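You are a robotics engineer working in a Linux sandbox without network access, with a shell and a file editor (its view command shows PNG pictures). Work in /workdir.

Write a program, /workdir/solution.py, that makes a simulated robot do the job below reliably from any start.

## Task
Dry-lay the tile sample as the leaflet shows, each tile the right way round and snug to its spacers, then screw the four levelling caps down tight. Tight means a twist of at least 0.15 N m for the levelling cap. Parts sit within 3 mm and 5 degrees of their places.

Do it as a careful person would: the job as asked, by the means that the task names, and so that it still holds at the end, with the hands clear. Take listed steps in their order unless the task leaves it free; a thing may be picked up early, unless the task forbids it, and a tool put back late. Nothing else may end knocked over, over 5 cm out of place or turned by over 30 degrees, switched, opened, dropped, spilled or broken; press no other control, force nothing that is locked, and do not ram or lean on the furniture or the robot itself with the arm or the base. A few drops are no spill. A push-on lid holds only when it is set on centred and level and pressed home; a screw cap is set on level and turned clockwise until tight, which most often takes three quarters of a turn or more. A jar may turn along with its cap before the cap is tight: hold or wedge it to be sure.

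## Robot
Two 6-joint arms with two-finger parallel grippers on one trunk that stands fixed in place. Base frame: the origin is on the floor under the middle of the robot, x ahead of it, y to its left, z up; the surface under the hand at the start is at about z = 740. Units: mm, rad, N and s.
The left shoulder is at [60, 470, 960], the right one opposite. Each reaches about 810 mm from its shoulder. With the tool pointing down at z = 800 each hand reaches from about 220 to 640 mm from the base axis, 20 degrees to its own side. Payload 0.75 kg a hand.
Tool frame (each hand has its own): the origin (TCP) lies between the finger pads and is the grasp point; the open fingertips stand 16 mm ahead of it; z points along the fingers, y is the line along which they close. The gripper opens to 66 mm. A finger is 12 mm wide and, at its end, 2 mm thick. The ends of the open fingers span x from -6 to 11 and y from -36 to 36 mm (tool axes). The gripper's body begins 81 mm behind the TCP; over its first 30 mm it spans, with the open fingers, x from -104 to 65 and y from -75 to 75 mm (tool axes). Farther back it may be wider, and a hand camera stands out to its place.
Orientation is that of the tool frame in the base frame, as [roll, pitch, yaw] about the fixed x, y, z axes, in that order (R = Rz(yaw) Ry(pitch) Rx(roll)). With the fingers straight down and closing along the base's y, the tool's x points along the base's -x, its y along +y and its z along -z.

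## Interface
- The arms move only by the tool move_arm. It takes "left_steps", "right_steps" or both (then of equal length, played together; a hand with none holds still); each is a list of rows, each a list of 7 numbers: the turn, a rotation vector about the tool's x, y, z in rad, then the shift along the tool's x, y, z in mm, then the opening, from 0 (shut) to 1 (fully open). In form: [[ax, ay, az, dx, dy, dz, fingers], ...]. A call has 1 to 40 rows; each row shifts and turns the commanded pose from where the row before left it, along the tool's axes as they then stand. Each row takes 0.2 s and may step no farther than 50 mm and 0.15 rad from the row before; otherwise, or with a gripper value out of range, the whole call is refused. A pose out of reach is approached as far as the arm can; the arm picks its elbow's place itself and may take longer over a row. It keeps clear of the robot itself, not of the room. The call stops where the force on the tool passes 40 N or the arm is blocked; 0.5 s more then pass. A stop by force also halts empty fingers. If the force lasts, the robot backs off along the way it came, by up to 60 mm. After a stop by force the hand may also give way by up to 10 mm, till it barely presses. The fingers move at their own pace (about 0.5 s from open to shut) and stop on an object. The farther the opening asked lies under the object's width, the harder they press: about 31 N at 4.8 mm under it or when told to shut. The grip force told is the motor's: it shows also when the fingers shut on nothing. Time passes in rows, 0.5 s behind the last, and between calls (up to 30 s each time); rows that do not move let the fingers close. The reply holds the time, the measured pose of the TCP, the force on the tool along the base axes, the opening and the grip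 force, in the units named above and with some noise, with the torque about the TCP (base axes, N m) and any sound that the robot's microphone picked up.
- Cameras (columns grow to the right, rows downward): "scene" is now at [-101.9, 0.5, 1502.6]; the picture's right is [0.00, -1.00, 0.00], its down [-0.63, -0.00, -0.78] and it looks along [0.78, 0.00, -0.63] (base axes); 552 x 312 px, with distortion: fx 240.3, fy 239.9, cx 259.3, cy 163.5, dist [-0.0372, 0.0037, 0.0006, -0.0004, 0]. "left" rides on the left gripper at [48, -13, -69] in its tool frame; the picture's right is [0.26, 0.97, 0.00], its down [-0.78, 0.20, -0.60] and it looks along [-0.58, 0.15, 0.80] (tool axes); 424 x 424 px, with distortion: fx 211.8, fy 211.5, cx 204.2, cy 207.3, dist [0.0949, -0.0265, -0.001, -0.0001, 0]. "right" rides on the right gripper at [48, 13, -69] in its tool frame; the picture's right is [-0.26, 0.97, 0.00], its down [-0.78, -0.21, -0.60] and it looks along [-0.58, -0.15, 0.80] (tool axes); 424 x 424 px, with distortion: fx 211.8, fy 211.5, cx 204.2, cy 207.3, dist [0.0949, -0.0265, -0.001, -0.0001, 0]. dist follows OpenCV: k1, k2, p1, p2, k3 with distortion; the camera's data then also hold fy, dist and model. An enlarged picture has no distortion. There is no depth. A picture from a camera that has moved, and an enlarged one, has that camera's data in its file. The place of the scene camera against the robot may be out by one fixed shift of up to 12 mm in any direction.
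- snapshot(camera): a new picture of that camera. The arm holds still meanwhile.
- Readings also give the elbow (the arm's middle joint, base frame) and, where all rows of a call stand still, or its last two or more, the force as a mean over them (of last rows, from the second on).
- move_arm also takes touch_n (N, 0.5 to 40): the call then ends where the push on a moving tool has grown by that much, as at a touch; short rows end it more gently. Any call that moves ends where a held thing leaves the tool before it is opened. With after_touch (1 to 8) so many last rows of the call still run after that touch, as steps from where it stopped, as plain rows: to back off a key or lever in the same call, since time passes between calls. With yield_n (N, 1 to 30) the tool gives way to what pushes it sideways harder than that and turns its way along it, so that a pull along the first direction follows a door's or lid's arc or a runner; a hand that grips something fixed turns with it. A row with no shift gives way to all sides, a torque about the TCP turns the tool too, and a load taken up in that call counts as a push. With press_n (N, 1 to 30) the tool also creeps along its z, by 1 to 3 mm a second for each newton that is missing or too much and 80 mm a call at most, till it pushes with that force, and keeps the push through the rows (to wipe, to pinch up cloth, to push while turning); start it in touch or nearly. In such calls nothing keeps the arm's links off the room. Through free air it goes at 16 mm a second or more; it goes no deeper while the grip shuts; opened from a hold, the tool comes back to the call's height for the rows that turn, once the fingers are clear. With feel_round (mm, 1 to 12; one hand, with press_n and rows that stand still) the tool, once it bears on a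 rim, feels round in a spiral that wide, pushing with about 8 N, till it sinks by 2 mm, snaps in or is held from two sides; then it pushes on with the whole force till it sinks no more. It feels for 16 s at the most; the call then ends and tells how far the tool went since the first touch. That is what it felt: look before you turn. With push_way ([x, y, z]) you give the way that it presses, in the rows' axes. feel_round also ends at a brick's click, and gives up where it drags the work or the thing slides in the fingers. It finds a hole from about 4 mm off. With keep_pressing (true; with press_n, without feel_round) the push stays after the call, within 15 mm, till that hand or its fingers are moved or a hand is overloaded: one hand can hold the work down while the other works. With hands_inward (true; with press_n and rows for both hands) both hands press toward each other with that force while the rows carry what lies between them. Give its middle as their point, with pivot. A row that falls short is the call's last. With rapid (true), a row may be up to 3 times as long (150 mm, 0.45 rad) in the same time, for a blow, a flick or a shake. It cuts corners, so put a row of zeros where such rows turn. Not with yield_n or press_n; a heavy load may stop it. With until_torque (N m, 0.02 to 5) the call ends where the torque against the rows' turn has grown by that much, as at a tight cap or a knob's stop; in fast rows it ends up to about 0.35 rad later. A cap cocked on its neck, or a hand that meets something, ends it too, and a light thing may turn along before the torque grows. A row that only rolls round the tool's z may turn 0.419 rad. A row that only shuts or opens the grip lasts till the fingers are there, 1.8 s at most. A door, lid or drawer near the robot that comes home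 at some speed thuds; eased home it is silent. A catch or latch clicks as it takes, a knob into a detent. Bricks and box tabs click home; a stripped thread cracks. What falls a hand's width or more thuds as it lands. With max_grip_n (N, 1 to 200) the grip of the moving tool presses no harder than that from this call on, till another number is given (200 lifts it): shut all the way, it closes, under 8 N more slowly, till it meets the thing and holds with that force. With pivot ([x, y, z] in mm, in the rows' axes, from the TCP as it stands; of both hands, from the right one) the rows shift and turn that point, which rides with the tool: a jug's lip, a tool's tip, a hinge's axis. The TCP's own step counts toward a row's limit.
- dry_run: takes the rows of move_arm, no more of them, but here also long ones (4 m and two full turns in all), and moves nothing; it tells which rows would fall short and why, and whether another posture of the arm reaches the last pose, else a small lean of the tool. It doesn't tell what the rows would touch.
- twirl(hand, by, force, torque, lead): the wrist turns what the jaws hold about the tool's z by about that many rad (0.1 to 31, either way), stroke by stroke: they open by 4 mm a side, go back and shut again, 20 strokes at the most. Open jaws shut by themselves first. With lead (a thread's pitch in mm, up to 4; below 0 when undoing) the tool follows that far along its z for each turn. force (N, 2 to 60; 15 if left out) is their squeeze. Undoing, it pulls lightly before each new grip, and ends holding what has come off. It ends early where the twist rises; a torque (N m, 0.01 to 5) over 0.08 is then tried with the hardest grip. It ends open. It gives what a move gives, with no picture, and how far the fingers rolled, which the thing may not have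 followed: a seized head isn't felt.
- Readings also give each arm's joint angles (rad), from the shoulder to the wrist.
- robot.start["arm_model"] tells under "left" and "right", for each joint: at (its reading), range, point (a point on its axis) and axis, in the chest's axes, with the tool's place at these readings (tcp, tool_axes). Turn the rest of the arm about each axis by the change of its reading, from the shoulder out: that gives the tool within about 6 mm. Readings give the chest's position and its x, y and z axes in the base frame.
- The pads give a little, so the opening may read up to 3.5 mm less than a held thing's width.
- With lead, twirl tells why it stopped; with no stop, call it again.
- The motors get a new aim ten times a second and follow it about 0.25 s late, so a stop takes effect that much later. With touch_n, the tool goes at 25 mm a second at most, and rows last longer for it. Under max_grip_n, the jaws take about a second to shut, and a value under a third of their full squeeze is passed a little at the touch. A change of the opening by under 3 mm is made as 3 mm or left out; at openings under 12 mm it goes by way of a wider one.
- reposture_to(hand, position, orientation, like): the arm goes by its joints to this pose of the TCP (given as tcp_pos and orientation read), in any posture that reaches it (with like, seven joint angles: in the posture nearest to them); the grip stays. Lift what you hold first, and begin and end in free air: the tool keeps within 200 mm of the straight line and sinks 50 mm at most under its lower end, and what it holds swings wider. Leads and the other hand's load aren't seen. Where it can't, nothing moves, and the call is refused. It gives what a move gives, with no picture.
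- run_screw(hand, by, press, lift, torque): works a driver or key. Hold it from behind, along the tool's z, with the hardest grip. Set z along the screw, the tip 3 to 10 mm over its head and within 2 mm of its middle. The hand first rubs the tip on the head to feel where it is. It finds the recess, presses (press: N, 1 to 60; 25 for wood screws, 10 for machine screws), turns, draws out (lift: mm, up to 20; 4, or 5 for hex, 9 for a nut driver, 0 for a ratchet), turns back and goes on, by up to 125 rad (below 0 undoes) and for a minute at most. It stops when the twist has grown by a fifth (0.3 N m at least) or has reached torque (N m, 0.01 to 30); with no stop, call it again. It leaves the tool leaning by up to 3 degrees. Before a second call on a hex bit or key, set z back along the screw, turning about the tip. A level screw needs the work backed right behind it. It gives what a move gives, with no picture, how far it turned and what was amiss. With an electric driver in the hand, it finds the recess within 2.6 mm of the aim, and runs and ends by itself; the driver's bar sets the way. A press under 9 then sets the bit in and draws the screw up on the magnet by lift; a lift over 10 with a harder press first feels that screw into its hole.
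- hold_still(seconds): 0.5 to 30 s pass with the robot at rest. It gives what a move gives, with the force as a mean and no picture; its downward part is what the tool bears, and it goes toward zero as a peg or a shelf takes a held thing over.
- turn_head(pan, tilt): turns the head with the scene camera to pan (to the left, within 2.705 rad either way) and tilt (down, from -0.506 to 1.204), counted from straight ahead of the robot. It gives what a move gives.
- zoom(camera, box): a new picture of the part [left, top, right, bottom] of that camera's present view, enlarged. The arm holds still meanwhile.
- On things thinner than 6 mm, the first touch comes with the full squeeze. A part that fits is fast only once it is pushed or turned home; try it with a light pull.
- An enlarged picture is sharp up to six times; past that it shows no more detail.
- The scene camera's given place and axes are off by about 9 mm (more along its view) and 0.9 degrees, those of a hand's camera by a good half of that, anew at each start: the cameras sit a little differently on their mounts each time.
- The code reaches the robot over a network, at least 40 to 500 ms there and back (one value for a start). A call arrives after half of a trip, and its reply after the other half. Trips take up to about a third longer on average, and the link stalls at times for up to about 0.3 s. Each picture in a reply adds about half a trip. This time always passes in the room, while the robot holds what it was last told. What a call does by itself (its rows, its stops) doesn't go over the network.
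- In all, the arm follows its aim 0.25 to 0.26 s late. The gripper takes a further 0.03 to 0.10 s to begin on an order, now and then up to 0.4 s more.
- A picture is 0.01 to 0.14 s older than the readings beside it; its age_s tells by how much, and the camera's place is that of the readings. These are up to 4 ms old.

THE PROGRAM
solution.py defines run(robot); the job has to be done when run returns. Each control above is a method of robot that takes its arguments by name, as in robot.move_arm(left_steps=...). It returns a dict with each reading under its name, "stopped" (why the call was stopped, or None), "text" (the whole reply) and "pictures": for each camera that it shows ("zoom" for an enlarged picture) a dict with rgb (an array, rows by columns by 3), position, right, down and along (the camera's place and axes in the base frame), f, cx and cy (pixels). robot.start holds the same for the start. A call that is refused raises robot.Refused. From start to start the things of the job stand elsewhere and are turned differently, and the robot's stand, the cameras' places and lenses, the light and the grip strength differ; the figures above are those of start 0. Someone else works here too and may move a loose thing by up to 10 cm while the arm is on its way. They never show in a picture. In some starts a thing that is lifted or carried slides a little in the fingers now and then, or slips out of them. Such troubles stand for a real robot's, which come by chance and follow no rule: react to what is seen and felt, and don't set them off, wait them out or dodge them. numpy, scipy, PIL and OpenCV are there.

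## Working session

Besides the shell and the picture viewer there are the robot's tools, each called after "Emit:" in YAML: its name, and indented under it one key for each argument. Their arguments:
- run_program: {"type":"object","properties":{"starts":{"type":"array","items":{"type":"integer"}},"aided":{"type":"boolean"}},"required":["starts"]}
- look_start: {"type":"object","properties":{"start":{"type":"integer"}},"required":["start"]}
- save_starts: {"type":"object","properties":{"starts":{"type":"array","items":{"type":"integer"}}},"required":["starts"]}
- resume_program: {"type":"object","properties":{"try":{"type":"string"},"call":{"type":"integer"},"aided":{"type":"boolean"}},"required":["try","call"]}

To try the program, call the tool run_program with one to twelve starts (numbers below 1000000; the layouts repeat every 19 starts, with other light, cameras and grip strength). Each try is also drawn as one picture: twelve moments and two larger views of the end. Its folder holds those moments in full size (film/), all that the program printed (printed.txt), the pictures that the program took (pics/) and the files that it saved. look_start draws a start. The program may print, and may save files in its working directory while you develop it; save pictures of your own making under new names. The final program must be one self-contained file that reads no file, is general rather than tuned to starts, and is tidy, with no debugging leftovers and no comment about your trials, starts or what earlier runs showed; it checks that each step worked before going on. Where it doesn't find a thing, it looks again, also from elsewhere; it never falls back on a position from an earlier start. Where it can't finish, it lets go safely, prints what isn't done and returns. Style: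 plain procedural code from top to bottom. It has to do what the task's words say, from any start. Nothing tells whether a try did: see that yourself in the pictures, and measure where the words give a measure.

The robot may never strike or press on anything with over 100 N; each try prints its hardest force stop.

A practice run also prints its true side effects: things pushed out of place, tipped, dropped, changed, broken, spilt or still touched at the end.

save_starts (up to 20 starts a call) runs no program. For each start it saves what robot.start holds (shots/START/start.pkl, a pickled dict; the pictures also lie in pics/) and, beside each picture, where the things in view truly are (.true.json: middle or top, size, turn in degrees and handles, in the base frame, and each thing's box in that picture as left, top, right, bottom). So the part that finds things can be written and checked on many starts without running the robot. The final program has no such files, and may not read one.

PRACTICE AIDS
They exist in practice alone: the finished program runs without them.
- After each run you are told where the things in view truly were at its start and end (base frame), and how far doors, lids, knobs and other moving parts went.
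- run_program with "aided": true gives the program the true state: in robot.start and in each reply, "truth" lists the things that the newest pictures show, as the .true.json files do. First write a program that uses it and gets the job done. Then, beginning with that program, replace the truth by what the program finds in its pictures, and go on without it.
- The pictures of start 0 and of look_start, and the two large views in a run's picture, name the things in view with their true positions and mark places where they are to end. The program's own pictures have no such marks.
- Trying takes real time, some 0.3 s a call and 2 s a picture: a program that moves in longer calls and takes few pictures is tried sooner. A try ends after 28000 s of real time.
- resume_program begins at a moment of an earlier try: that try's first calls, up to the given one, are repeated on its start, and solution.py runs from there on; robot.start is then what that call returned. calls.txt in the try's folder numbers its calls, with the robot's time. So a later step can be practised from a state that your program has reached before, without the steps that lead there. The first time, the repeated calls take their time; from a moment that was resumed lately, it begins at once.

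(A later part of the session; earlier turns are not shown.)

```bash
cd /workdir && cat dev/devhead.py dev/common.py dev/m1.py dev/m2.py dev/m3.py dev/m4.py
```

```text
import pickle, os, time
np.set_printoptions(precision=2, suppress=True, linewidth=220)
def note(*a): print(*a)
LOG = []
def save_job(job, name):
    d = {k: v for k, v in job.items() if k not in ("robot", "arms")}
    d["arms"] = {h: {k: v for k, v in a.items() if k != "robot"} for h, a in job["arms"].items()}
    pickle.dump(d, open(name + ".pkl", "wb"))
    pickle.dump(LOG, open("log.pkl", "wb"))
    print("saved", name, "at clock", max(a["reply"]["clock"] for a in job["arms"].values()))
def load_job(robot, path):
    job = pickle.load(open(path, "rb")); job["robot"] = robot
    for a in job["arms"].values(): a["robot"] = robot
    return job
_take_reply = take_reply
def take_reply(arm, reply):
    LOG.append((arm["hand"], arm["aim"].copy(), {k: v for k, v in reply.items() if k not in ("pictures", "truth")}))
    return _take_reply(arm, reply)
def state(arm, tag=""):
    r = arm["reply"]; h = arm["hand"]; M = true_pose(arm)
    print(tag, "t", r["clock"], "tip", apply(M, TIP), "F", np.array(r[h + "_force"]), "T", np.array(r[h + "_ft_torque"]), "w", r[h + "_grip_width"], r[h + "_finger_force"])
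GRIP = np.array([4.4, 0, 9.0])
LOW_TIP = np.array([9.4, 0, 15.0])
def tile_grip(M, k, lean, along=0.0, height=3.5):
    heading = yaw_of(M) + k * QUARTER
    G = tool_at(M[:3, 3] + along * rot_z(heading)[:, 0], leaning(heading, lean), GRIP)
    G[2, 3] += M[2, 3] - TILE_THICK + height - apply(G, [(9.4, 0, 15), (-0.6, 0, 15)])[:, 2].min()
    return G
def see(job, arm, part, doubt=4.0, tag=""):
    pic, camera = hand_picture(arm)
    M, share, cov = fit_part(pic, camera, part["kind"], part["pose"], (doubt, doubt, 3, 0.02, 0.02, 0.08), doubt + 2)
    print("see", tag, part["kind"], M[:3, 3], "yaw", round(yaw_of(M) / DEG, 2), "tilt", round(tilt_of(M) / DEG, 2), "share", round(share, 2), "sd", np.sqrt(np.diag(cov)) * [1, 1, 1, 57, 57, 57])
    if tag.startswith("b"):
        B, s, cov = fit_part(pic, camera, "centre", job["board"], (2, 2, 2, 0.01, 0.01, 0.01), 4)
        print("   board", difference(job["board"], B) * [1, 1, 1, 57, 57, 57], round(s, 2), "rel", (inv(B) @ M)[:3, 3], round(yaw_of(inv(B) @ M) / DEG, 2))
    return M
def plane_stiffness(arm):
    J = jacobian(arm["hand"], joints_for(arm["hand"], arm["read"]), LOW_TIP)[:3]
    return inv(J / STIFFNESS @ J.T)[:2, :2]
def exert(arm, M, force, still=1):
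    """Commands a true pose in which the fingertips exert a force."""
    q = joints_to_read(arm, M)
    J = jacobian(arm["hand"], q, LOW_TIP)[:3]
    return send(arm, [forward(arm["hand"], q + lead(arm, q, arm["way"]) + J.T @ force / STIFFNESS)], still)
def drag(arm, st, goal, step=2.0, ref=None):
    grip, N = st["grip"], st["N"]
    now = true_pose(arm) @ inv(grip)
    origin = st.get("origin", now[:2, 3]).copy(); length = norm(goal[:2, 3] - origin); u = (goal[:2, 3] - origin) / length
    n = np.array([-u[1], u[0]])
    f = 0.40 * (N + 1.2)
    K = plane_stiffness(arm)
    stuck = 0; ahead = 0
    for i in range(int(length / step * 2) + 8):
        done = (now[:2, 3] - origin) @ u
        if done > length - 0.8 or stuck > 5: break
        ahead = min(max(ahead, done) + step, done + 4, length)
        xy = origin + u * ahead
        d = u + n * np.clip((xy - now[:2, 3]) @ n / 6, -0.6, 0.6); d /= norm(d)
        st["twist"] = np.clip(st["twist"] + 0.6 * wrap(yaw_of(goal) - yaw_of(now)), -3 * DEG, 3 * DEG)
        target = flat(*xy, st["z"], yaw_of(goal) + st["twist"]) @ grip
        dq = joints_to_read(arm, shift(*(2 * u), 0) @ target) - joints_to_read(arm, target)
        arm["way"] = np.where(abs(dq) > 0.04 * DEG, np.sign(dq), arm["way"])
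        exert(arm, target, np.r_[f * d + st["pull"], -N])
        before, now = now, true_pose(arm) @ inv(grip)
        st["pull"] += 0.6 * K @ (xy - now[:2, 3])
        st["pull"] *= min(1, 9 / norm(st["pull"]))
        stuck = stuck + 1 if norm(now[:2, 3] - before[:2, 3]) < 0.3 else 0
        rel = inv(ref) @ now; B = rot_z(bearing(arm["hand"], now[:3, 3])).T
        print("  at", rel[:3, 3], round(yaw_of(rel) / DEG, 2), "pull", B[:2, :2] @ st["pull"], "F", B @ arm["reply"][arm["hand"] + "_force"])
CAP_GRIP = np.array([4.4, 0, 8.5])
def cap_grip(top, heading, lean):
    G = tool_at(top, leaning(heading, lean), CAP_GRIP)
    G[2, 3] += top[2] - CAP_HEIGHT + 9.5 - apply(G, [(9.4, 0, 15), (-0.6, 0, 15)])[:, 2].min()
    return G
def see_cap(arm, M, doubt=3.0, tag="", tilt=0.01):
    pic, camera = hand_picture(arm, M[:3, 3] - (0, 0, 14), 45)
    M, share, cov = fit_part(pic, camera, "cap", M, (doubt, doubt, doubt, tilt, tilt, 0), doubt + 1)
    print("cap", tag, M[:3, 3], "axis", M[:2, 2] / DEG, "share", round(share, 2), "sd", np.sqrt(np.diag(cov)) * [1, 1, 1, 57, 57, 57])
    for t in arm["reply"].get("truth", []) or []:
        pass
    return M
def cap_truth(arm):
    T = arm["reply"].get("truth") or []
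    T = T["things"] if isinstance(T, dict) else T
    c = [t for t in T if "cap" in t["name"] and t["centre"][2] > 770]
    return [(t["centre"], t["yaw"], t.get("tilt")) for t in c]
def sounds(arm):
    return [l for l in arm["reply"]["text"].split("\n") if not l.split(":")[0] in arm["reply"] and not l.startswith(("left joints", "right joints", "truth"))][:3]
def run(robot):
    arms = {h: new_arm(robot, h) for h in SIDE}
    job = {"robot": robot, "arms": arms, "parts": []}
    for arm in arms.values():
        follow(arm, swing(arm["hand"], arm["read"], pose(leaning(0.0, 0.0), (310, -470 * SIDE[arm["hand"]], 960))))
    find_board(job)
    survey(job)
    for arm in arms.values():
        calibrate(job, arm)
        park(job, arm)
    save_job(job, "cal")
GRIP = np.array([4.4, 0, 9.0])
LOW_TIP = np.array([9.4, 0, 15.0])
def tile_grip(M, k, lean, along=0.0, height=3.5):
    heading = yaw_of(M) + k * QUARTER
    G = tool_at(M[:3, 3] + along * rot_z(heading)[:, 0], leaning(heading, lean), GRIP)
    G[2, 3] += M[2, 3] - TILE_THICK + height - apply(G, [(9.4, 0, 15), (-0.6, 0, 15)])[:, 2].min()
    return G
def see(job, arm, part, doubt=4.0, tag=""):
    pic, camera = hand_picture(arm)
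    M, share, cov = fit_part(pic, camera, part["kind"], part["pose"], (doubt, doubt, 3, 0.02, 0.02, 0.08), doubt + 2)
    print("see", tag, part["kind"], M[:3, 3], "yaw", round(yaw_of(M) / DEG, 2), "tilt", round(tilt_of(M) / DEG, 2), "share", round(share, 2), "sd", np.sqrt(np.diag(cov)) * [1, 1, 1, 57, 57, 57])
    if tag.startswith("b"):
        B, s, cov = fit_part(pic, camera, "centre", job["board"], (2, 2, 2, 0.01, 0.01, 0.01), 4)
        print("   board", difference(job["board"], B) * [1, 1, 1, 57, 57, 57], round(s, 2), "rel", (inv(B) @ M)[:3, 3], round(yaw_of(inv(B) @ M) / DEG, 2))
    return M
def run(robot):
    job = load_job(robot, "/workdir/runs/008_start0/cal.pkl")
    arm = job["arms"]["left"]
    part = min(job["parts"], key=lambda p: norm(p["pose"][:2, 3] - (422, 208)))
    k, lean = 1, 15 * DEG
    G = tile_grip(part["pose"], k, lean)
    print(can_reach(arm, G), clearance(moved_balls(G, hand_balls("left", 66)), obstacles(job, part)))
    travel(job, arm, shift(0, 0, 45) @ G, still=3)
    M = see(job, arm, part)
    part["pose"] = flat(*M[:3, 3], yaw_of(M))
    G = tile_grip(part["pose"], k, lean)
    go_to(arm, shift(0, 0, 18) @ G, 8)
    settle(arm, shift(0, 0, 18) @ G)
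    M = see(job, arm, part)
    go_to(arm, G, 5)
    settle(arm, G)
    M = see(job, arm, part); state(arm, "down")
    set_fingers(arm, 0, 4); state(arm, "shut")
    M = see(job, arm, part)
    part["in_tool"] = inv(true_pose(arm)) @ M
    go_to(arm, shift(0, 0, 40) @ G, 10); state(arm, "lifted")
    part["pose"] = true_pose(arm) @ part["in_tool"]
    M = see(job, arm, part)
    print("slip", difference(part["pose"], M) * [1, 1, 1, 57, 57, 57])
    part["in_tool"] = inv(true_pose(arm)) @ M
    arm["held"] = part
    S = job["board"] @ flat(0, 0, 0, np.pi) @ shift(PITCH + 22, 0, 0)
    P = S @ inv(part["in_tool"])
    print("place", can_reach(arm, P), joints_for("left", P) / DEG)
    save_job(job, "held")
GRIP = np.array([4.4, 0, 9.0])
LOW_TIP = np.array([9.4, 0, 15.0])
def tile_grip(M, k, lean, along=0.0, height=3.5):
    heading = yaw_of(M) + k * QUARTER
    G = tool_at(M[:3, 3] + along * rot_z(heading)[:, 0], leaning(heading, lean), GRIP)
    G[2, 3] += M[2, 3] - TILE_THICK + height - apply(G, [(9.4, 0, 15), (-0.6, 0, 15)])[:, 2].min()
    return G
def see(job, arm, part, doubt=4.0, tag=""):
    pic, camera = hand_picture(arm)
    M, share, cov = fit_part(pic, camera, part["kind"], part["pose"], (doubt, doubt, 3, 0.02, 0.02, 0.08), doubt + 2)
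    print("see", tag, part["kind"], M[:3, 3], "yaw", round(yaw_of(M) / DEG, 2), "tilt", round(tilt_of(M) / DEG, 2), "share", round(share, 2), "sd", np.sqrt(np.diag(cov)) * [1, 1, 1, 57, 57, 57])
    if tag.startswith("b"):
        B, s, cov = fit_part(pic, camera, "centre", job["board"], (2, 2, 2, 0.01, 0.01, 0.01), 4)
        print("   board", difference(job["board"], B) * [1, 1, 1, 57, 57, 57], round(s, 2), "rel", (inv(B) @ M)[:3, 3], round(yaw_of(inv(B) @ M) / DEG, 2))
    return M
def run(robot):
    job = load_job(robot, "/workdir/runs/009_start0/held.pkl")
    job["board"][2, 3] += 2
    for a in job["arms"].values(): a["model"][14] += 2
    job["head fix"] = shift(0, 0, 2) @ job["head fix"]
    arm = job["arms"]["left"]; part = arm["held"]
    S = job["board"] @ flat(0, 0, 0, np.pi) @ shift(PITCH + 26, 0, 0)
    P = S @ inv(part["in_tool"])
    print("clear", clearance(moved_balls(P, hand_balls("left", 66)), obstacles(job, part)))
    travel(job, arm, shift(0, 0, 12) @ P, still=3)
    settle(arm, shift(0, 0, 12) @ P)
    part["pose"] = true_pose(arm) @ part["in_tool"]
    M = see(job, arm, part, tag="b hover"); state(arm)
    go_to(arm, shift(0, 0, -2) @ P, 4); state(arm, "down")
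    part["pose"] = true_pose(arm) @ part["in_tool"]
    M = see(job, arm, part, tag="b down")
    set_fingers(arm, 66, 3); state(arm, "open")
    go_to(arm, shift(0, 0, 35) @ P, 8)
    arm["held"] = None
    part["pose"] = S
    part["pose"] = see(job, arm, part, tag="b released")
    save_job(job, "down")
    # top drag
    lean = 30 * DEG
    R = leaning(bearing("left", S[:3, 3]), lean)
    D = tool_at(part["pose"][:3, 3], R, LOW_TIP)
    arm["opening"] = 36
    travel(job, arm, shift(0, 0, 10) @ D, still=3)
    settle(arm, shift(0, 0, 10) @ D)
    part["pose"] = see(job, arm, part, tag="b over"); state(arm)
    for d in (3, 0, -3, -6, -10, -14, -18):
        follow(arm, [shift(0, 0, d) @ D], still=3); state(arm, "press %d" % d)
    part["pose"] = see(job, arm, part, tag="b pressed")
    for x in (4, 8, 12):
        follow(arm, [shift(x - 2, 0, -18) @ D, shift(x, 0, -18) @ D], still=3); state(arm, "drag %d" % x)
        part["pose"] = see(job, arm, part, tag="b dragged")
    go_to(arm, shift(12, 0, 15) @ D, 8)
    part["pose"] = see(job, arm, part, tag="b lifted")
    save_job(job, "drag")
GRIP = np.array([4.4, 0, 9.0])
LOW_TIP = np.array([9.4, 0, 15.0])
def tile_grip(M, k, lean, along=0.0, height=3.5):
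    heading = yaw_of(M) + k * QUARTER
    G = tool_at(M[:3, 3] + along * rot_z(heading)[:, 0], leaning(heading, lean), GRIP)
    G[2, 3] += M[2, 3] - TILE_THICK + height - apply(G, [(9.4, 0, 15), (-0.6, 0, 15)])[:, 2].min()
    return G
def see(job, arm, part, doubt=4.0, tag=""):
    pic, camera = hand_picture(arm)
    M, share, cov = fit_part(pic, camera, part["kind"], part["pose"], (doubt, doubt, 3, 0.02, 0.02, 0.08), doubt + 2)
    print("see", tag, part["kind"], M[:3, 3], "yaw", round(yaw_of(M) / DEG, 2), "tilt", round(tilt_of(M) / DEG, 2), "share", round(share, 2), "sd", np.sqrt(np.diag(cov)) * [1, 1, 1, 57, 57, 57])
    if tag.startswith("b"):
        B, s, cov = fit_part(pic, camera, "centre", job["board"], (2, 2, 2, 0.01, 0.01, 0.01), 4)
        print("   board", difference(job["board"], B) * [1, 1, 1, 57, 57, 57], round(s, 2), "rel", (inv(B) @ M)[:3, 3], round(yaw_of(inv(B) @ M) / DEG, 2))
    return M
def plane_stiffness(arm):
    J = jacobian(arm["hand"], joints_for(arm["hand"], arm["read"]), LOW_TIP)[:3]
    return inv(J / STIFFNESS @ J.T)[:2, :2]
def exert(arm, M, force, still=1):
    """Commands a true pose in which the fingertips exert a force."""
    q = joints_to_read(arm, M)
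    J = jacobian(arm["hand"], q, LOW_TIP)[:3]
    return send(arm, [forward(arm["hand"], q + lead(arm, q, arm["way"]) + J.T @ force / STIFFNESS)], still)
def drag(arm, st, goal, step=2.0, ref=None):
    grip, N = st["grip"], st["N"]
    now = true_pose(arm) @ inv(grip)
    origin = st.get("origin", now[:2, 3]).copy(); length = norm(goal[:2, 3] - origin); u = (goal[:2, 3] - origin) / length
    n = np.array([-u[1], u[0]])
    f = 0.40 * (N + 1.2)
    K = plane_stiffness(arm)
    stuck = 0; ahead = 0
    for i in range(int(length / step * 2) + 8):
        done = (now[:2, 3] - origin) @ u
        if done > length - 0.8 or stuck > 5: break
        ahead = min(max(ahead, done) + step, done + 4, length)
        xy = origin + u * ahead
        d = u + n * np.clip((xy - now[:2, 3]) @ n / 6, -0.6, 0.6); d /= norm(d)
        st["twist"] = np.clip(st["twist"] + 0.6 * wrap(yaw_of(goal) - yaw_of(now)), -3 * DEG, 3 * DEG)
        target = flat(*xy, st["z"], yaw_of(goal) + st["twist"]) @ grip
        dq = joints_to_read(arm, shift(*(2 * u), 0) @ target) - joints_to_read(arm, target)
        arm["way"] = np.where(abs(dq) > 0.04 * DEG, np.sign(dq), arm["way"])
        exert(arm, target, np.r_[f * d + st["pull"], -N])
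        before, now = now, true_pose(arm) @ inv(grip)
        st["pull"] += 0.6 * K @ (xy - now[:2, 3])
        st["pull"] *= min(1, 9 / norm(st["pull"]))
        stuck = stuck + 1 if norm(now[:2, 3] - before[:2, 3]) < 0.3 else 0
        rel = inv(ref) @ now; B = rot_z(bearing(arm["hand"], now[:3, 3])).T
        print("  at", rel[:3, 3], round(yaw_of(rel) / DEG, 2), "pull", B[:2, :2] @ st["pull"], "F", B @ arm["reply"][arm["hand"] + "_force"])
def run(robot):
    job = load_job(robot, "/workdir/runs/010_start0/down.pkl")
    arm = job["arms"]["left"]
    part = min(job["parts"], key=lambda p: norm(p["pose"][:2, 3] - (445, 8)))
    slot = job["board"] @ flat(0, 0.6, 0, np.pi) @ shift(PITCH, 0, 0)
    lean = 30 * DEG
    R = leaning(bearing("left", slot[:3, 3]), lean)
    for outs in ((15, 7, -3), (12, 26)):
        D = tool_at(part["pose"][:3, 3], R, LOW_TIP)
        arm["opening"] = 36
        travel(job, arm, shift(0, 0, 10) @ D, still=3)
        M = see(job, arm, part, tag="over"); state(arm)
        part["pose"] = M = flat(*M[:3, 3], yaw_of(M))
        D = tool_at(M[:3, 3], R, LOW_TIP)
        N = 15.0
        follow(arm, straight(true_pose(arm), D, 3), still=1, wrench=np.zeros(6)); state(arm, "touch")
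        D = true_pose(arm)
        exert(arm, D, np.array([0, 0, -N]), 1); state(arm, "press")
        st = {"pull": np.zeros(2), "z": M[2, 3], "N": N, "twist": 0}
        for out in outs:
            M = see(job, arm, part, tag="pressed"); print("   seen", (inv(slot) @ M)[:3, 3])
            M = flat(*M[:2, 3], st["z"], yaw_of(M))
            st["grip"] = inv(M) @ true_pose(arm)
            st["origin"] = (slot @ shift((inv(slot) @ M)[0, 3], 0, 0))[:2, 3]
            drag(arm, st, slot @ shift(out, 0, 0), ref=slot)
            part["pose"] = true_pose(arm) @ inv(st["grip"])
        P = true_pose(arm)
        u = -slot[:2, 0] * (outs[0] == 15)
        for k in (1, 0.5, 0): exert(arm, P, np.r_[u * (0.3 * k * N + 0.5), -k * N], 0)
        state(arm, "eased")
        go_to(arm, shift(0, 0, 25) @ P, 6)
        set_fingers(arm, 66, 2)
        part["pose"] = slot @ shift(max(out, 0), 0, 0)
        part["pose"] = see(job, arm, part, tag="b lifted")
        hand_picture(arm, slot[:3, 3] + (29, 0, 0), 45)
    save_job(job, "drag")
```

```bash
cd /workdir && cat dev/m7.py dev/m8.py dev/m9.py; cat dev/mont.py
```

```text
GRIP = np.array([4.4, 0, 9.0])
LOW_TIP = np.array([9.4, 0, 15.0])
def tile_grip(M, k, lean, along=0.0, height=3.5):
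    heading = yaw_of(M) + k * QUARTER
    G = tool_at(M[:3, 3] + along * rot_z(heading)[:, 0], leaning(heading, lean), GRIP)
    G[2, 3] += M[2, 3] - TILE_THICK + height - apply(G, [(9.4, 0, 15), (-0.6, 0, 15)])[:, 2].min()
    return G
def see(job, arm, part, doubt=4.0, tag=""):
    pic, camera = hand_picture(arm)
    M, share, cov = fit_part(pic, camera, part["kind"], part["pose"], (doubt, doubt, 3, 0.02, 0.02, 0.08), doubt + 2)
    print("see", tag, part["kind"], M[:3, 3], "yaw", round(yaw_of(M) / DEG, 2), "tilt", round(tilt_of(M) / DEG, 2), "share", round(share, 2), "sd", np.sqrt(np.diag(cov)) * [1, 1, 1, 57, 57, 57])
    if tag.startswith("b"):
        B, s, cov = fit_part(pic, camera, "centre", job["board"], (2, 2, 2, 0.01, 0.01, 0.01), 4)
        print("   board", difference(job["board"], B) * [1, 1, 1, 57, 57, 57], round(s, 2), "rel", (inv(B) @ M)[:3, 3], round(yaw_of(inv(B) @ M) / DEG, 2))
    return M
def plane_stiffness(arm):
    J = jacobian(arm["hand"], joints_for(arm["hand"], arm["read"]), LOW_TIP)[:3]
    return inv(J / STIFFNESS @ J.T)[:2, :2]
def exert(arm, M, force, still=1):
    """Commands a true pose in which the fingertips exert a force."""
    q = joints_to_read(arm, M)
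    J = jacobian(arm["hand"], q, LOW_TIP)[:3]
    return send(arm, [forward(arm["hand"], q + lead(arm, q, arm["way"]) + J.T @ force / STIFFNESS)], still)
def drag(arm, st, goal, step=2.0, ref=None):
    grip, N = st["grip"], st["N"]
    now = true_pose(arm) @ inv(grip)
    origin = st.get("origin", now[:2, 3]).copy(); length = norm(goal[:2, 3] - origin); u = (goal[:2, 3] - origin) / length
    n = np.array([-u[1], u[0]])
    f = 0.40 * (N + 1.2)
    K = plane_stiffness(arm)
    stuck = 0; ahead = 0
    for i in range(int(length / step * 2) + 8):
        done = (now[:2, 3] - origin) @ u
        if done > length - 0.8 or stuck > 5: break
        ahead = min(max(ahead, done) + step, done + 4, length)
        xy = origin + u * ahead
        d = u + n * np.clip((xy - now[:2, 3]) @ n / 6, -0.6, 0.6); d /= norm(d)
        st["twist"] = np.clip(st["twist"] + 0.6 * wrap(yaw_of(goal) - yaw_of(now)), -3 * DEG, 3 * DEG)
        target = flat(*xy, st["z"], yaw_of(goal) + st["twist"]) @ grip
        dq = joints_to_read(arm, shift(*(2 * u), 0) @ target) - joints_to_read(arm, target)
        arm["way"] = np.where(abs(dq) > 0.04 * DEG, np.sign(dq), arm["way"])
        exert(arm, target, np.r_[f * d + st["pull"], -N])
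        before, now = now, true_pose(arm) @ inv(grip)
        st["pull"] += 0.6 * K @ (xy - now[:2, 3])
        st["pull"] *= min(1, 9 / norm(st["pull"]))
        stuck = stuck + 1 if norm(now[:2, 3] - before[:2, 3]) < 0.3 else 0
        rel = inv(ref) @ now; B = rot_z(bearing(arm["hand"], now[:3, 3])).T
        print("  at", rel[:3, 3], round(yaw_of(rel) / DEG, 2), "pull", B[:2, :2] @ st["pull"], "F", B @ arm["reply"][arm["hand"] + "_force"])
CAP_GRIP = np.array([4.4, 0, 8.5])
def cap_grip(top, heading, lean):
    G = tool_at(top, leaning(heading, lean), CAP_GRIP)
    G[2, 3] += top[2] - CAP_HEIGHT + 9.5 - apply(G, [(9.4, 0, 15), (-0.6, 0, 15)])[:, 2].min()
    return G
def see_cap(arm, M, doubt=3.0, tag="", tilt=0.01):
    pic, camera = hand_picture(arm, M[:3, 3] - (0, 0, 14), 45)
    M, share, cov = fit_part(pic, camera, "cap", M, (doubt, doubt, doubt, tilt, tilt, 0), doubt + 1)
    print("cap", tag, M[:3, 3], "axis", M[:2, 2] / DEG, "share", round(share, 2), "sd", np.sqrt(np.diag(cov)) * [1, 1, 1, 57, 57, 57])
    for t in arm["reply"].get("truth", []) or []:
        pass
    return M
def run(robot):
    job = load_job(robot, "/workdir/runs/010_start0/down.pkl")
    arm = job["arms"]["left"]
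    part = min(job["parts"], key=lambda p: norm(p["pose"][:2, 3] - (613, 199)))
    lean = 22 * DEG
    h = bearing("left", part["pose"][:3, 3])
    G = cap_grip(part["pose"][:3, 3], h, lean)
    arm["opening"] = 54
    travel(job, arm, shift(0, 0, 40) @ G, still=3)
    M = see_cap(arm, part["pose"], 4)
    G = cap_grip(M[:3, 3], h, lean)
    go_to(arm, G, 5); settle(arm, G)
    M = see_cap(arm, M, 2, "down")
    set_fingers(arm, 0, 4); state(arm, "shut")
    M = see_cap(arm, M, 2, "shut")
    part["in_tool"] = inv(true_pose(arm)) @ M
    go_to(arm, shift(0, 0, 50) @ G, 10); state(arm, "lifted")
    M = see_cap(arm, true_pose(arm) @ part["in_tool"], 2, "lifted", 0.03)
    print("slip", difference(true_pose(arm) @ part["in_tool"], M) * [1, 1, 1, 57, 57, 57], "in tool", (inv(true_pose(arm)) @ M)[:3, 3])
    part["in_tool"] = inv(true_pose(arm)) @ M
    arm["held"] = part
    post = apply(job["board"], (-PITCH / 2, PITCH / 2, POST_TOP))
    h2 = bearing("left", post)
    def over(dz, post):
        return flat(post[0], post[1], post[2] + CAP_HEIGHT + dz, yaw_of(M) + h2 + 30 * DEG - h) @ inv(part["in_tool"])
    travel(job, arm, over(8, post), still=3)
    pic, camera = hand_picture(arm)
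    B, s, cov = fit_part(pic, camera, "centre", job["board"], (2, 2, 2, 0.01, 0.01, 0.01), 4)
    print("   board", difference(job["board"], B) * [1, 1, 1, 57, 57, 57], round(s, 2), np.sqrt(np.diag(cov)) * [1, 1, 1, 57, 57, 57])
    post = apply(B, (-PITCH / 2, PITCH / 2, POST_TOP))
    mouth = apply(part["in_tool"], (0, 0, -CAP_HEIGHT))
    settle(arm, over(4, post), 0.6, 2.0, 1.2 * DEG, mouth)
    hand_picture(arm, post, 40)
    save_job(job, "over")
    for dz in (2, 0, -2, -4, -7, -10, -14):
        follow(arm, [over(dz, post)], 2, wrench=np.zeros(6))
        print(dz, apply(true_pose(arm), mouth) - post, arm["reply"]["left_mean force"], arm["reply"]["text"].count("sound"))
    hand_picture(arm, post, 40)
    save_job(job, "on")
GRIP = np.array([4.4, 0, 9.0])
LOW_TIP = np.array([9.4, 0, 15.0])
def tile_grip(M, k, lean, along=0.0, height=3.5):
    heading = yaw_of(M) + k * QUARTER
    G = tool_at(M[:3, 3] + along * rot_z(heading)[:, 0], leaning(heading, lean), GRIP)
    G[2, 3] += M[2, 3] - TILE_THICK + height - apply(G, [(9.4, 0, 15), (-0.6, 0, 15)])[:, 2].min()
    return G
def see(job, arm, part, doubt=4.0, tag=""):
    pic, camera = hand_picture(arm)
    M, share, cov = fit_part(pic, camera, part["kind"], part["pose"], (doubt, doubt, 3, 0.02, 0.02, 0.08), doubt + 2)
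    print("see", tag, part["kind"], M[:3, 3], "yaw", round(yaw_of(M) / DEG, 2), "tilt", round(tilt_of(M) / DEG, 2), "share", round(share, 2), "sd", np.sqrt(np.diag(cov)) * [1, 1, 1, 57, 57, 57])
    if tag.startswith("b"):
        B, s, cov = fit_part(pic, camera, "centre", job["board"], (2, 2, 2, 0.01, 0.01, 0.01), 4)
        print("   board", difference(job["board"], B) * [1, 1, 1, 57, 57, 57], round(s, 2), "rel", (inv(B) @ M)[:3, 3], round(yaw_of(inv(B) @ M) / DEG, 2))
    return M
def plane_stiffness(arm):
    J = jacobian(arm["hand"], joints_for(arm["hand"], arm["read"]), LOW_TIP)[:3]
    return inv(J / STIFFNESS @ J.T)[:2, :2]
def exert(arm, M, force, still=1):
    """Commands a true pose in which the fingertips exert a force."""
    q = joints_to_read(arm, M)
    J = jacobian(arm["hand"], q, LOW_TIP)[:3]
    return send(arm, [forward(arm["hand"], q + lead(arm, q, arm["way"]) + J.T @ force / STIFFNESS)], still)
def drag(arm, st, goal, step=2.0, ref=None):
    grip, N = st["grip"], st["N"]
    now = true_pose(arm) @ inv(grip)
    origin = st.get("origin", now[:2, 3]).copy(); length = norm(goal[:2, 3] - origin); u = (goal[:2, 3] - origin) / length
    n = np.array([-u[1], u[0]])
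    f = 0.40 * (N + 1.2)
    K = plane_stiffness(arm)
    stuck = 0; ahead = 0
    for i in range(int(length / step * 2) + 8):
        done = (now[:2, 3] - origin) @ u
        if done > length - 0.8 or stuck > 5: break
        ahead = min(max(ahead, done) + step, done + 4, length)
        xy = origin + u * ahead
        d = u + n * np.clip((xy - now[:2, 3]) @ n / 6, -0.6, 0.6); d /= norm(d)
        st["twist"] = np.clip(st["twist"] + 0.6 * wrap(yaw_of(goal) - yaw_of(now)), -3 * DEG, 3 * DEG)
        target = flat(*xy, st["z"], yaw_of(goal) + st["twist"]) @ grip
        dq = joints_to_read(arm, shift(*(2 * u), 0) @ target) - joints_to_read(arm, target)
        arm["way"] = np.where(abs(dq) > 0.04 * DEG, np.sign(dq), arm["way"])
        exert(arm, target, np.r_[f * d + st["pull"], -N])
        before, now = now, true_pose(arm) @ inv(grip)
        st["pull"] += 0.6 * K @ (xy - now[:2, 3])
        st["pull"] *= min(1, 9 / norm(st["pull"]))
        stuck = stuck + 1 if norm(now[:2, 3] - before[:2, 3]) < 0.3 else 0
        rel = inv(ref) @ now; B = rot_z(bearing(arm["hand"], now[:3, 3])).T
        print("  at", rel[:3, 3], round(yaw_of(rel) / DEG, 2), "pull", B[:2, :2] @ st["pull"], "F", B @ arm["reply"][arm["hand"] + "_force"])
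CAP_GRIP = np.array([4.4, 0, 8.5])
def cap_grip(top, heading, lean):
    G = tool_at(top, leaning(heading, lean), CAP_GRIP)
    G[2, 3] += top[2] - CAP_HEIGHT + 9.5 - apply(G, [(9.4, 0, 15), (-0.6, 0, 15)])[:, 2].min()
    return G
def see_cap(arm, M, doubt=3.0, tag="", tilt=0.01):
    pic, camera = hand_picture(arm, M[:3, 3] - (0, 0, 14), 45)
    M, share, cov = fit_part(pic, camera, "cap", M, (doubt, doubt, doubt, tilt, tilt, 0), doubt + 1)
    print("cap", tag, M[:3, 3], "axis", M[:2, 2] / DEG, "share", round(share, 2), "sd", np.sqrt(np.diag(cov)) * [1, 1, 1, 57, 57, 57])
    for t in arm["reply"].get("truth", []) or []:
        pass
    return M
def cap_truth(arm):
    T = arm["reply"].get("truth") or []
    T = T["things"] if isinstance(T, dict) else T
    c = [t for t in T if "cap" in t["name"] and t["centre"][2] > 770]
    return [(t["centre"], t["yaw"], t.get("tilt")) for t in c]
def sounds(arm):
    return [l for l in arm["reply"]["text"].split("\n") if not l.split(":")[0] in arm["reply"] and not l.startswith(("left joints", "right joints", "truth"))][:3]
def run(robot):
    job = load_job(robot, "/workdir/runs/017_start0/on.pkl")
    arm = job["arms"]["left"]; part = arm["held"]
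    post = apply(job["board"], (-PITCH / 2, PITCH / 2, POST_TOP))
    mouth = apply(part["in_tool"], (0, 0, -CAP_HEIGHT))
    y0 = yaw_of(true_pose(arm) @ part["in_tool"])
    def over(dz, a):
        return flat(post[0], post[1] + 0.3, post[2] + CAP_HEIGHT + dz, y0 + a * DEG) @ inv(part["in_tool"])
    def tell(tag):
        r = arm["reply"]; C = true_pose(arm) @ part["in_tool"]
        print(tag, apply(true_pose(arm), mouth) - post, round(wrap(yaw_of(C) - y0) / DEG, 1), r["left_ft_torque"], r["left_grip_width"], cap_truth(arm), sounds(arm))
    z = -16.0
    set_fingers(arm, 44, 1)
    last = None
    for stroke in range(16):
        z = max(-23, z - 2.5 * 90 / 360)
        follow(arm, [over(z, a) for a in np.arange(-67.5 if stroke else 0, 16, 7.5)], 1)
        set_fingers(arm, 0, 1); tell("shut")
        before = cap_truth(arm)[0][1]
        if cap_truth(arm)[0][0][2] > 782.5:
            follow(arm, [over(z, a) for a in np.arange(7.5, -76, -7.5)], 1, wrench=np.zeros(6)); tell("turn")
        else:
            for a in np.arange(7.5, -76, -7.5):
                follow(arm, [over(z, a)], 1, wrench=np.zeros(6)); tell("turn %d" % a)
        turned = wrap((before - cap_truth(arm)[0][1]) * DEG) / DEG
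        set_fingers(arm, 44, 1)
        if stroke == 9: save_job(job, "near")
        if turned < 30: break
    hand_picture(arm, post, 40)
    save_job(job, "on")
GRIP = np.array([4.4, 0, 9.0])
LOW_TIP = np.array([9.4, 0, 15.0])
def tile_grip(M, k, lean, along=0.0, height=3.5):
    heading = yaw_of(M) + k * QUARTER
    G = tool_at(M[:3, 3] + along * rot_z(heading)[:, 0], leaning(heading, lean), GRIP)
    G[2, 3] += M[2, 3] - TILE_THICK + height - apply(G, [(9.4, 0, 15), (-0.6, 0, 15)])[:, 2].min()
    return G
def see(job, arm, part, doubt=4.0, tag=""):
    pic, camera = hand_picture(arm)
    M, share, cov = fit_part(pic, camera, part["kind"], part["pose"], (doubt, doubt, 3, 0.02, 0.02, 0.08), doubt + 2)
    print("see", tag, part["kind"], M[:3, 3], "yaw", round(yaw_of(M) / DEG, 2), "tilt", round(tilt_of(M) / DEG, 2), "share", round(share, 2), "sd", np.sqrt(np.diag(cov)) * [1, 1, 1, 57, 57, 57])
    if tag.startswith("b"):
        B, s, cov = fit_part(pic, camera, "centre", job["board"], (2, 2, 2, 0.01, 0.01, 0.01), 4)
        print("   board", difference(job["board"], B) * [1, 1, 1, 57, 57, 57], round(s, 2), "rel", (inv(B) @ M)[:3, 3], round(yaw_of(inv(B) @ M) / DEG, 2))
    return M
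def plane_stiffness(arm):
    J = jacobian(arm["hand"], joints_for(arm["hand"], arm["read"]), LOW_TIP)[:3]
    return inv(J / STIFFNESS @ J.T)[:2, :2]
def exert(arm, M, force, still=1):
    """Commands a true pose in which the fingertips exert a force."""
    q = joints_to_read(arm, M)
    J = jacobian(arm["hand"], q, LOW_TIP)[:3]
    return send(arm, [forward(arm["hand"], q + lead(arm, q, arm["way"]) + J.T @ force / STIFFNESS)], still)
def drag(arm, st, goal, step=2.0, ref=None):
    grip, N = st["grip"], st["N"]
    now = true_pose(arm) @ inv(grip)
    origin = st.get("origin", now[:2, 3]).copy(); length = norm(goal[:2, 3] - origin); u = (goal[:2, 3] - origin) / length
    n = np.array([-u[1], u[0]])
    f = 0.40 * (N + 1.2)
    K = plane_stiffness(arm)
    stuck = 0; ahead = 0
    for i in range(int(length / step * 2) + 8):
        done = (now[:2, 3] - origin) @ u
        if done > length - 0.8 or stuck > 5: break
        ahead = min(max(ahead, done) + step, done + 4, length)
        xy = origin + u * ahead
        d = u + n * np.clip((xy - now[:2, 3]) @ n / 6, -0.6, 0.6); d /= norm(d)
        st["twist"] = np.clip(st["twist"] + 0.6 * wrap(yaw_of(goal) - yaw_of(now)), -3 * DEG, 3 * DEG)
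        target = flat(*xy, st["z"], yaw_of(goal) + st["twist"]) @ grip
        dq = joints_to_read(arm, shift(*(2 * u), 0) @ target) - joints_to_read(arm, target)
        arm["way"] = np.where(abs(dq) > 0.04 * DEG, np.sign(dq), arm["way"])
        exert(arm, target, np.r_[f * d + st["pull"], -N])
        before, now = now, true_pose(arm) @ inv(grip)
        st["pull"] += 0.6 * K @ (xy - now[:2, 3])
        st["pull"] *= min(1, 9 / norm(st["pull"]))
        stuck = stuck + 1 if norm(now[:2, 3] - before[:2, 3]) < 0.3 else 0
        rel = inv(ref) @ now; B = rot_z(bearing(arm["hand"], now[:3, 3])).T
        print("  at", rel[:3, 3], round(yaw_of(rel) / DEG, 2), "pull", B[:2, :2] @ st["pull"], "F", B @ arm["reply"][arm["hand"] + "_force"])
CAP_GRIP = np.array([4.4, 0, 8.5])
def cap_grip(top, heading, lean):
    G = tool_at(top, leaning(heading, lean), CAP_GRIP)
    G[2, 3] += top[2] - CAP_HEIGHT + 9.5 - apply(G, [(9.4, 0, 15), (-0.6, 0, 15)])[:, 2].min()
    return G
def see_cap(arm, M, doubt=3.0, tag="", tilt=0.01):
    pic, camera = hand_picture(arm, M[:3, 3] - (0, 0, 14), 45)
    M, share, cov = fit_part(pic, camera, "cap", M, (doubt, doubt, doubt, tilt, tilt, 0), doubt + 1)
    print("cap", tag, M[:3, 3], "axis", M[:2, 2] / DEG, "share", round(share, 2), "sd", np.sqrt(np.diag(cov)) * [1, 1, 1, 57, 57, 57])
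    for t in arm["reply"].get("truth", []) or []:
        pass
    return M
def cap_truth(arm):
    T = arm["reply"].get("truth") or []
    T = T["things"] if isinstance(T, dict) else T
    c = [t for t in T if "cap" in t["name"] and t["centre"][2] > 770]
    return [(t["centre"], t["yaw"], t.get("tilt")) for t in c]
def sounds(arm):
    return [l for l in arm["reply"]["text"].split("\n") if not l.split(":")[0] in arm["reply"] and not l.startswith(("left joints", "right joints", "truth"))][:3]
def run(robot):
    job = load_job(robot, "/workdir/runs/010_start0/down.pkl")
    arm = job["arms"]["left"]
    part = min(job["parts"], key=lambda p: norm(p["pose"][:2, 3] - (445, 8)))
    for lean, opening, N, turn in ((35, 50, 15, -20), (35, 50, 15, 20), (20, 36, 15, -20), (35, 50, 8, 20)):
        print("CASE", lean, opening, N, turn)
        R = leaning(bearing("left", part["pose"][:3, 3]) - turn / 2 * DEG, lean * DEG)
        D = tool_at(part["pose"][:3, 3], R, LOW_TIP)
        arm["opening"] = opening
        travel(job, arm, shift(0, 0, 10) @ D, still=3)
        M = see(job, arm, part, tag="over")
        part["pose"] = M = flat(*M[:3, 3], yaw_of(M))
        D = tool_at(M[:3, 3], R, LOW_TIP)
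        follow(arm, straight(true_pose(arm), D, 3), still=1, wrench=np.zeros(6))
        D = true_pose(arm)
        exert(arm, D, np.array([0, 0, -N]), 1); state(arm, "press")
        M = see(job, arm, part, tag="pressed"); M = flat(*M[:3, 3], yaw_of(M))
        grip = inv(M) @ true_pose(arm)
        for a in np.arange(1, 6) * turn / 5:
            T = M @ flat(0, 0, 0, a * DEG) @ grip
            dq = joints_to_read(arm, T) - joints_for("left", arm["read"])
            arm["way"] = np.where(abs(dq) > 0.1 * DEG, np.sign(dq), arm["way"])
            exert(arm, T, np.array([0, 0, -N]), 1)
            now = true_pose(arm) @ inv(grip)
            part["pose"] = now if a == turn / 5 else now @ rel
            S = see(job, arm, part); S = flat(*S[:3, 3], yaw_of(S)); rel = inv(now) @ S
            print("   tool", difference(M, now) * [1, 1, 1, 57.3, 57.3, 57.3], "tile", (difference(M, S) * [1, 1, 1, 57.3, 57.3, 57.3])[[0, 1, 5]], arm["reply"]["left_ft_torque"])
        P = true_pose(arm); part["pose"] = S
        for k in (0.5, 0): exert(arm, P, np.r_[0, 0, -k * N], 0)
        go_to(arm, shift(0, 0, 12) @ P, 6)
import sys
from PIL import Image
def mont(ims,cols,out,scale=1):
    ims=[Image.open(i) if isinstance(i,str) else (i if isinstance(i,Image.Image) else Image.fromarray(i)) for i in ims]
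    if scale!=1: ims=[i.resize((int(i.width*scale),int(i.height*scale)),Image.LANCZOS) for i in ims]
    w=max(i.width for i in ims);h=max(i.height for i in ims)
    m=Image.new('RGB',(w*cols,h*((len(ims)+cols-1)//cols)))
    for k,x in enumerate(ims): m.paste(x,(k%cols*w,k//cols*h))
    m.save(out)
if __name__=='__main__': mont(sys.argv[3:],int(sys.argv[1]),'/workdir/t.png',float(sys.argv[2]))
```

```bash
cd /workdir && ls shots shots/0 shots/0/* | head -60; cat shots/0/pics/*scene*.true.json | head -c 3500; ls runs/019_start0 runs/013_start0 runs/013_start0/pics; cat dev/k2.py | head -60
```

```text
shots/0/start.pkl

shots:
0
1
10
11
12
13
14
15
16
17
18
2
3
4
5
6
7
8
9

shots/0:
pics
start.pkl

shots/0/pics:
000_left.json
000_left.png
000_left.true.json
000_right.json
000_right.png
000_right.true.json
000_scene.json
000_scene.png
000_scene.true.json
{"time_s": 0.0, "things": [{"name": "edge tile", "centre": [435.0, 218.0, 748.0], "size": [58.0, 58.0, 16.0], "yaw": 168.0, "tilt": 0, "foot_top_z": [740.0, 756.0], "box": [193, 225, 214, 243]}, {"name": "corner tile", "centre": [401.0, 310.0, 748.0], "size": [58.0, 58.0, 16.0], "yaw": 108.0, "tilt": 0, "foot_top_z": [740.0, 756.0], "box": [168, 232, 186, 252]}, {"name": "edge tile", "centre": [408.0, -304.0, 748.0], "size": [58.0, 58.0, 16.0], "yaw": 94.0, "tilt": 0, "foot_top_z": [740.0, 756.0], "box": [338, 231, 361, 250]}, {"name": "corner tile", "centre": [421.0, -198.0, 748.0], "size": [58.0, 58.0, 16.0], "yaw": 124.0, "tilt": 0, "foot_top_z": [740.0, 756.0], "box": [307, 227, 330, 249]}, {"name": "edge tile", "centre": [672.0, 394.0, 748.0], "size": [58.0, 58.0, 16.0], "yaw": -53.0, "tilt": 0, "foot_top_z": [740.0, 756.0], "box": [166, 186, 175, 196]}, {"name": "corner tile", "centre": [533.0, 260.0, 748.0], "size":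 [58.0, 58.0, 16.0], "yaw": -163.0, "tilt": 0, "foot_top_z": [740.0, 756.0], "box": [189, 205, 206, 222]}, {"name": "edge tile", "centre": [546.0, -146.0, 748.0], "size": [58.0, 58.0, 16.0], "yaw": 166.0, "tilt": 0, "foot_top_z": [740.0, 756.0], "box": [291, 203, 309, 219]}, {"name": "corner tile", "centre": [488.0, -306.0, 748.0], "size": [58.0, 58.0, 16.0], "yaw": 93.0, "tilt": 0, "foot_top_z": [740.0, 756.0], "box": [334, 214, 355, 230]}, {"name": "levelling cap", "centre": [700.0, 286.0, 754.0], "size": [36.0, 36.0, 28.0], "yaw": -130.0, "tilt": 0, "foot_top_z": [740.0, 768.0]}, {"name": "levelling cap", "centre": [625.0, 209.0, 754.0], "size": [36.0, 36.0, 28.0], "yaw": 114.0, "tilt": 0, "foot_top_z": [740.0, 768.0], "box": [210, 191, 218, 201]}, {"name": "levelling cap", "centre": [558.0, -285.0, 754.0], "size": [36.0, 36.0, 28.0], "yaw": 114.0, "tilt": 0, "foot_top_z": [740.0, 768.0]}, {"name": "levelling cap", "centre": [657.0, -233.0, 754.0], "size": [36.0, 36.0, 28.0], "yaw": -34.0, "tilt": 0, "foot_top_z": [740.0, 768.0]}]}runs/013_start0:
calls.txt
drag.pkl
film
film.png
log.pkl
pics
printed.txt
solution.py

runs/013_start0/pics:
097_left.json
097_left.png
099_left.json
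099_left.png
104_left.json
104_left.png
107_left.json
107_left.png
114_left.json
114_left.png
126_left.json
126_left.png
127_zoom.json
127_zoom.png

runs/019_start0:
calls.txt
film
film.png
pics
printed.txt
solution.py
import pickle,sys
exec(open('src/a_geom.py').read())
np.set_printoptions(precision=2, suppress=True, linewidth=220)
rows=[]
for f in sys.argv[1:]:
  for hand,aim,r in pickle.load(open(f,'rb')):
    M=pose(Rotation.from_euler("xyz", r[hand + "_orientation"]).as_matrix(), r[hand + "_tcp_pos"])
    q=joints_for(hand,M); qa=joints_for(hand,aim)
    J=jacobian(hand,q,np.array([0,0,-HAND])); J[:3]/=1000
    tau=J[:3,:3].T@np.array(r[hand+"_force"])
    ja=np.array(r[hand+"_joint angles"])
    print(r["clock"],(qa-q)/DEG,tau, np.array(r[hand+"_ft_torque"]), 'dpos', aim[:3,3]-M[:3,3], ja)
    rows.append(np.r_[qa-q,tau])
rows=np.array(rows)
for j in range(3):
    p=np.polyfit(rows[:,j],rows[:,6+j],1); print(j,p,np.std(np.polyval(p,rows[:,j])-rows[:,6+j]))
print(r["text"])
```

View /workdir/start0/pics/000_scene.png

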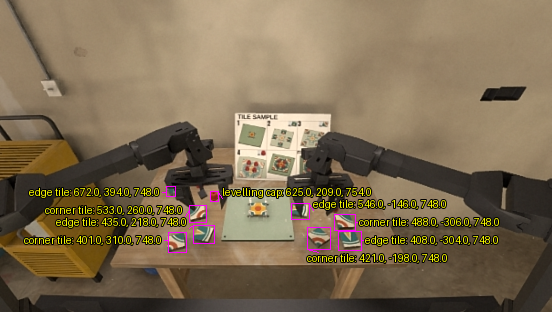

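```bash
cd /workdir && ls runs/01[0-8]_start0/pics | grep -v json | head -90; python3 dev/mont.py 3 1.2 runs/013_start0/pics/097_left.png runs/013_start0/pics/104_left.png runs/013_start0/pics/107_left.png runs/013_start0/pics/114_left.png runs/013_start0/pics/126_left.png runs/013_start0/pics/127_zoom.png
```

```text
runs/010_start0/pics:
081_left.png
088_left.png
091_left.png
094_left.png
097_left.png
106_left.png
108_left.png
110_left.png
113_left.png
115_left.png

runs/011_start0/pics:
096_left.png
099_left.png
103_left.png
111_left.png
116_left.png
126_left.png
127_zoom.png

runs/012_start0/pics:
097_left.png
099_left.png
103_left.png
109_left.png
113_left.png
119_left.png
122_left.png
128_left.png
131_left.png
134_left.png

runs/013_start0/pics:
097_left.png
099_left.png
104_left.png
107_left.png
114_left.png
126_left.png
127_zoom.png

runs/014_start0/pics:
097_left.png

runs/015_start0/pics:
097_left.png
099_left.png
102_left.png
108_left.png
116_left.png
133_left.png
134_zoom.png
136_left.png
139_left.png
143_left.png
150_left.png
151_zoom.png

runs/016_start0/pics:
097_left.png
099_zoom.png
103_zoom.png
105_zoom.png
107_zoom.png
110_left.png
112_zoom.png
121_zoom.png

runs/017_start0/pics:
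122_zoom.png
168_zoom.png

runs/018_start0/pics:
169_zoom.png
228_zoom.png
```

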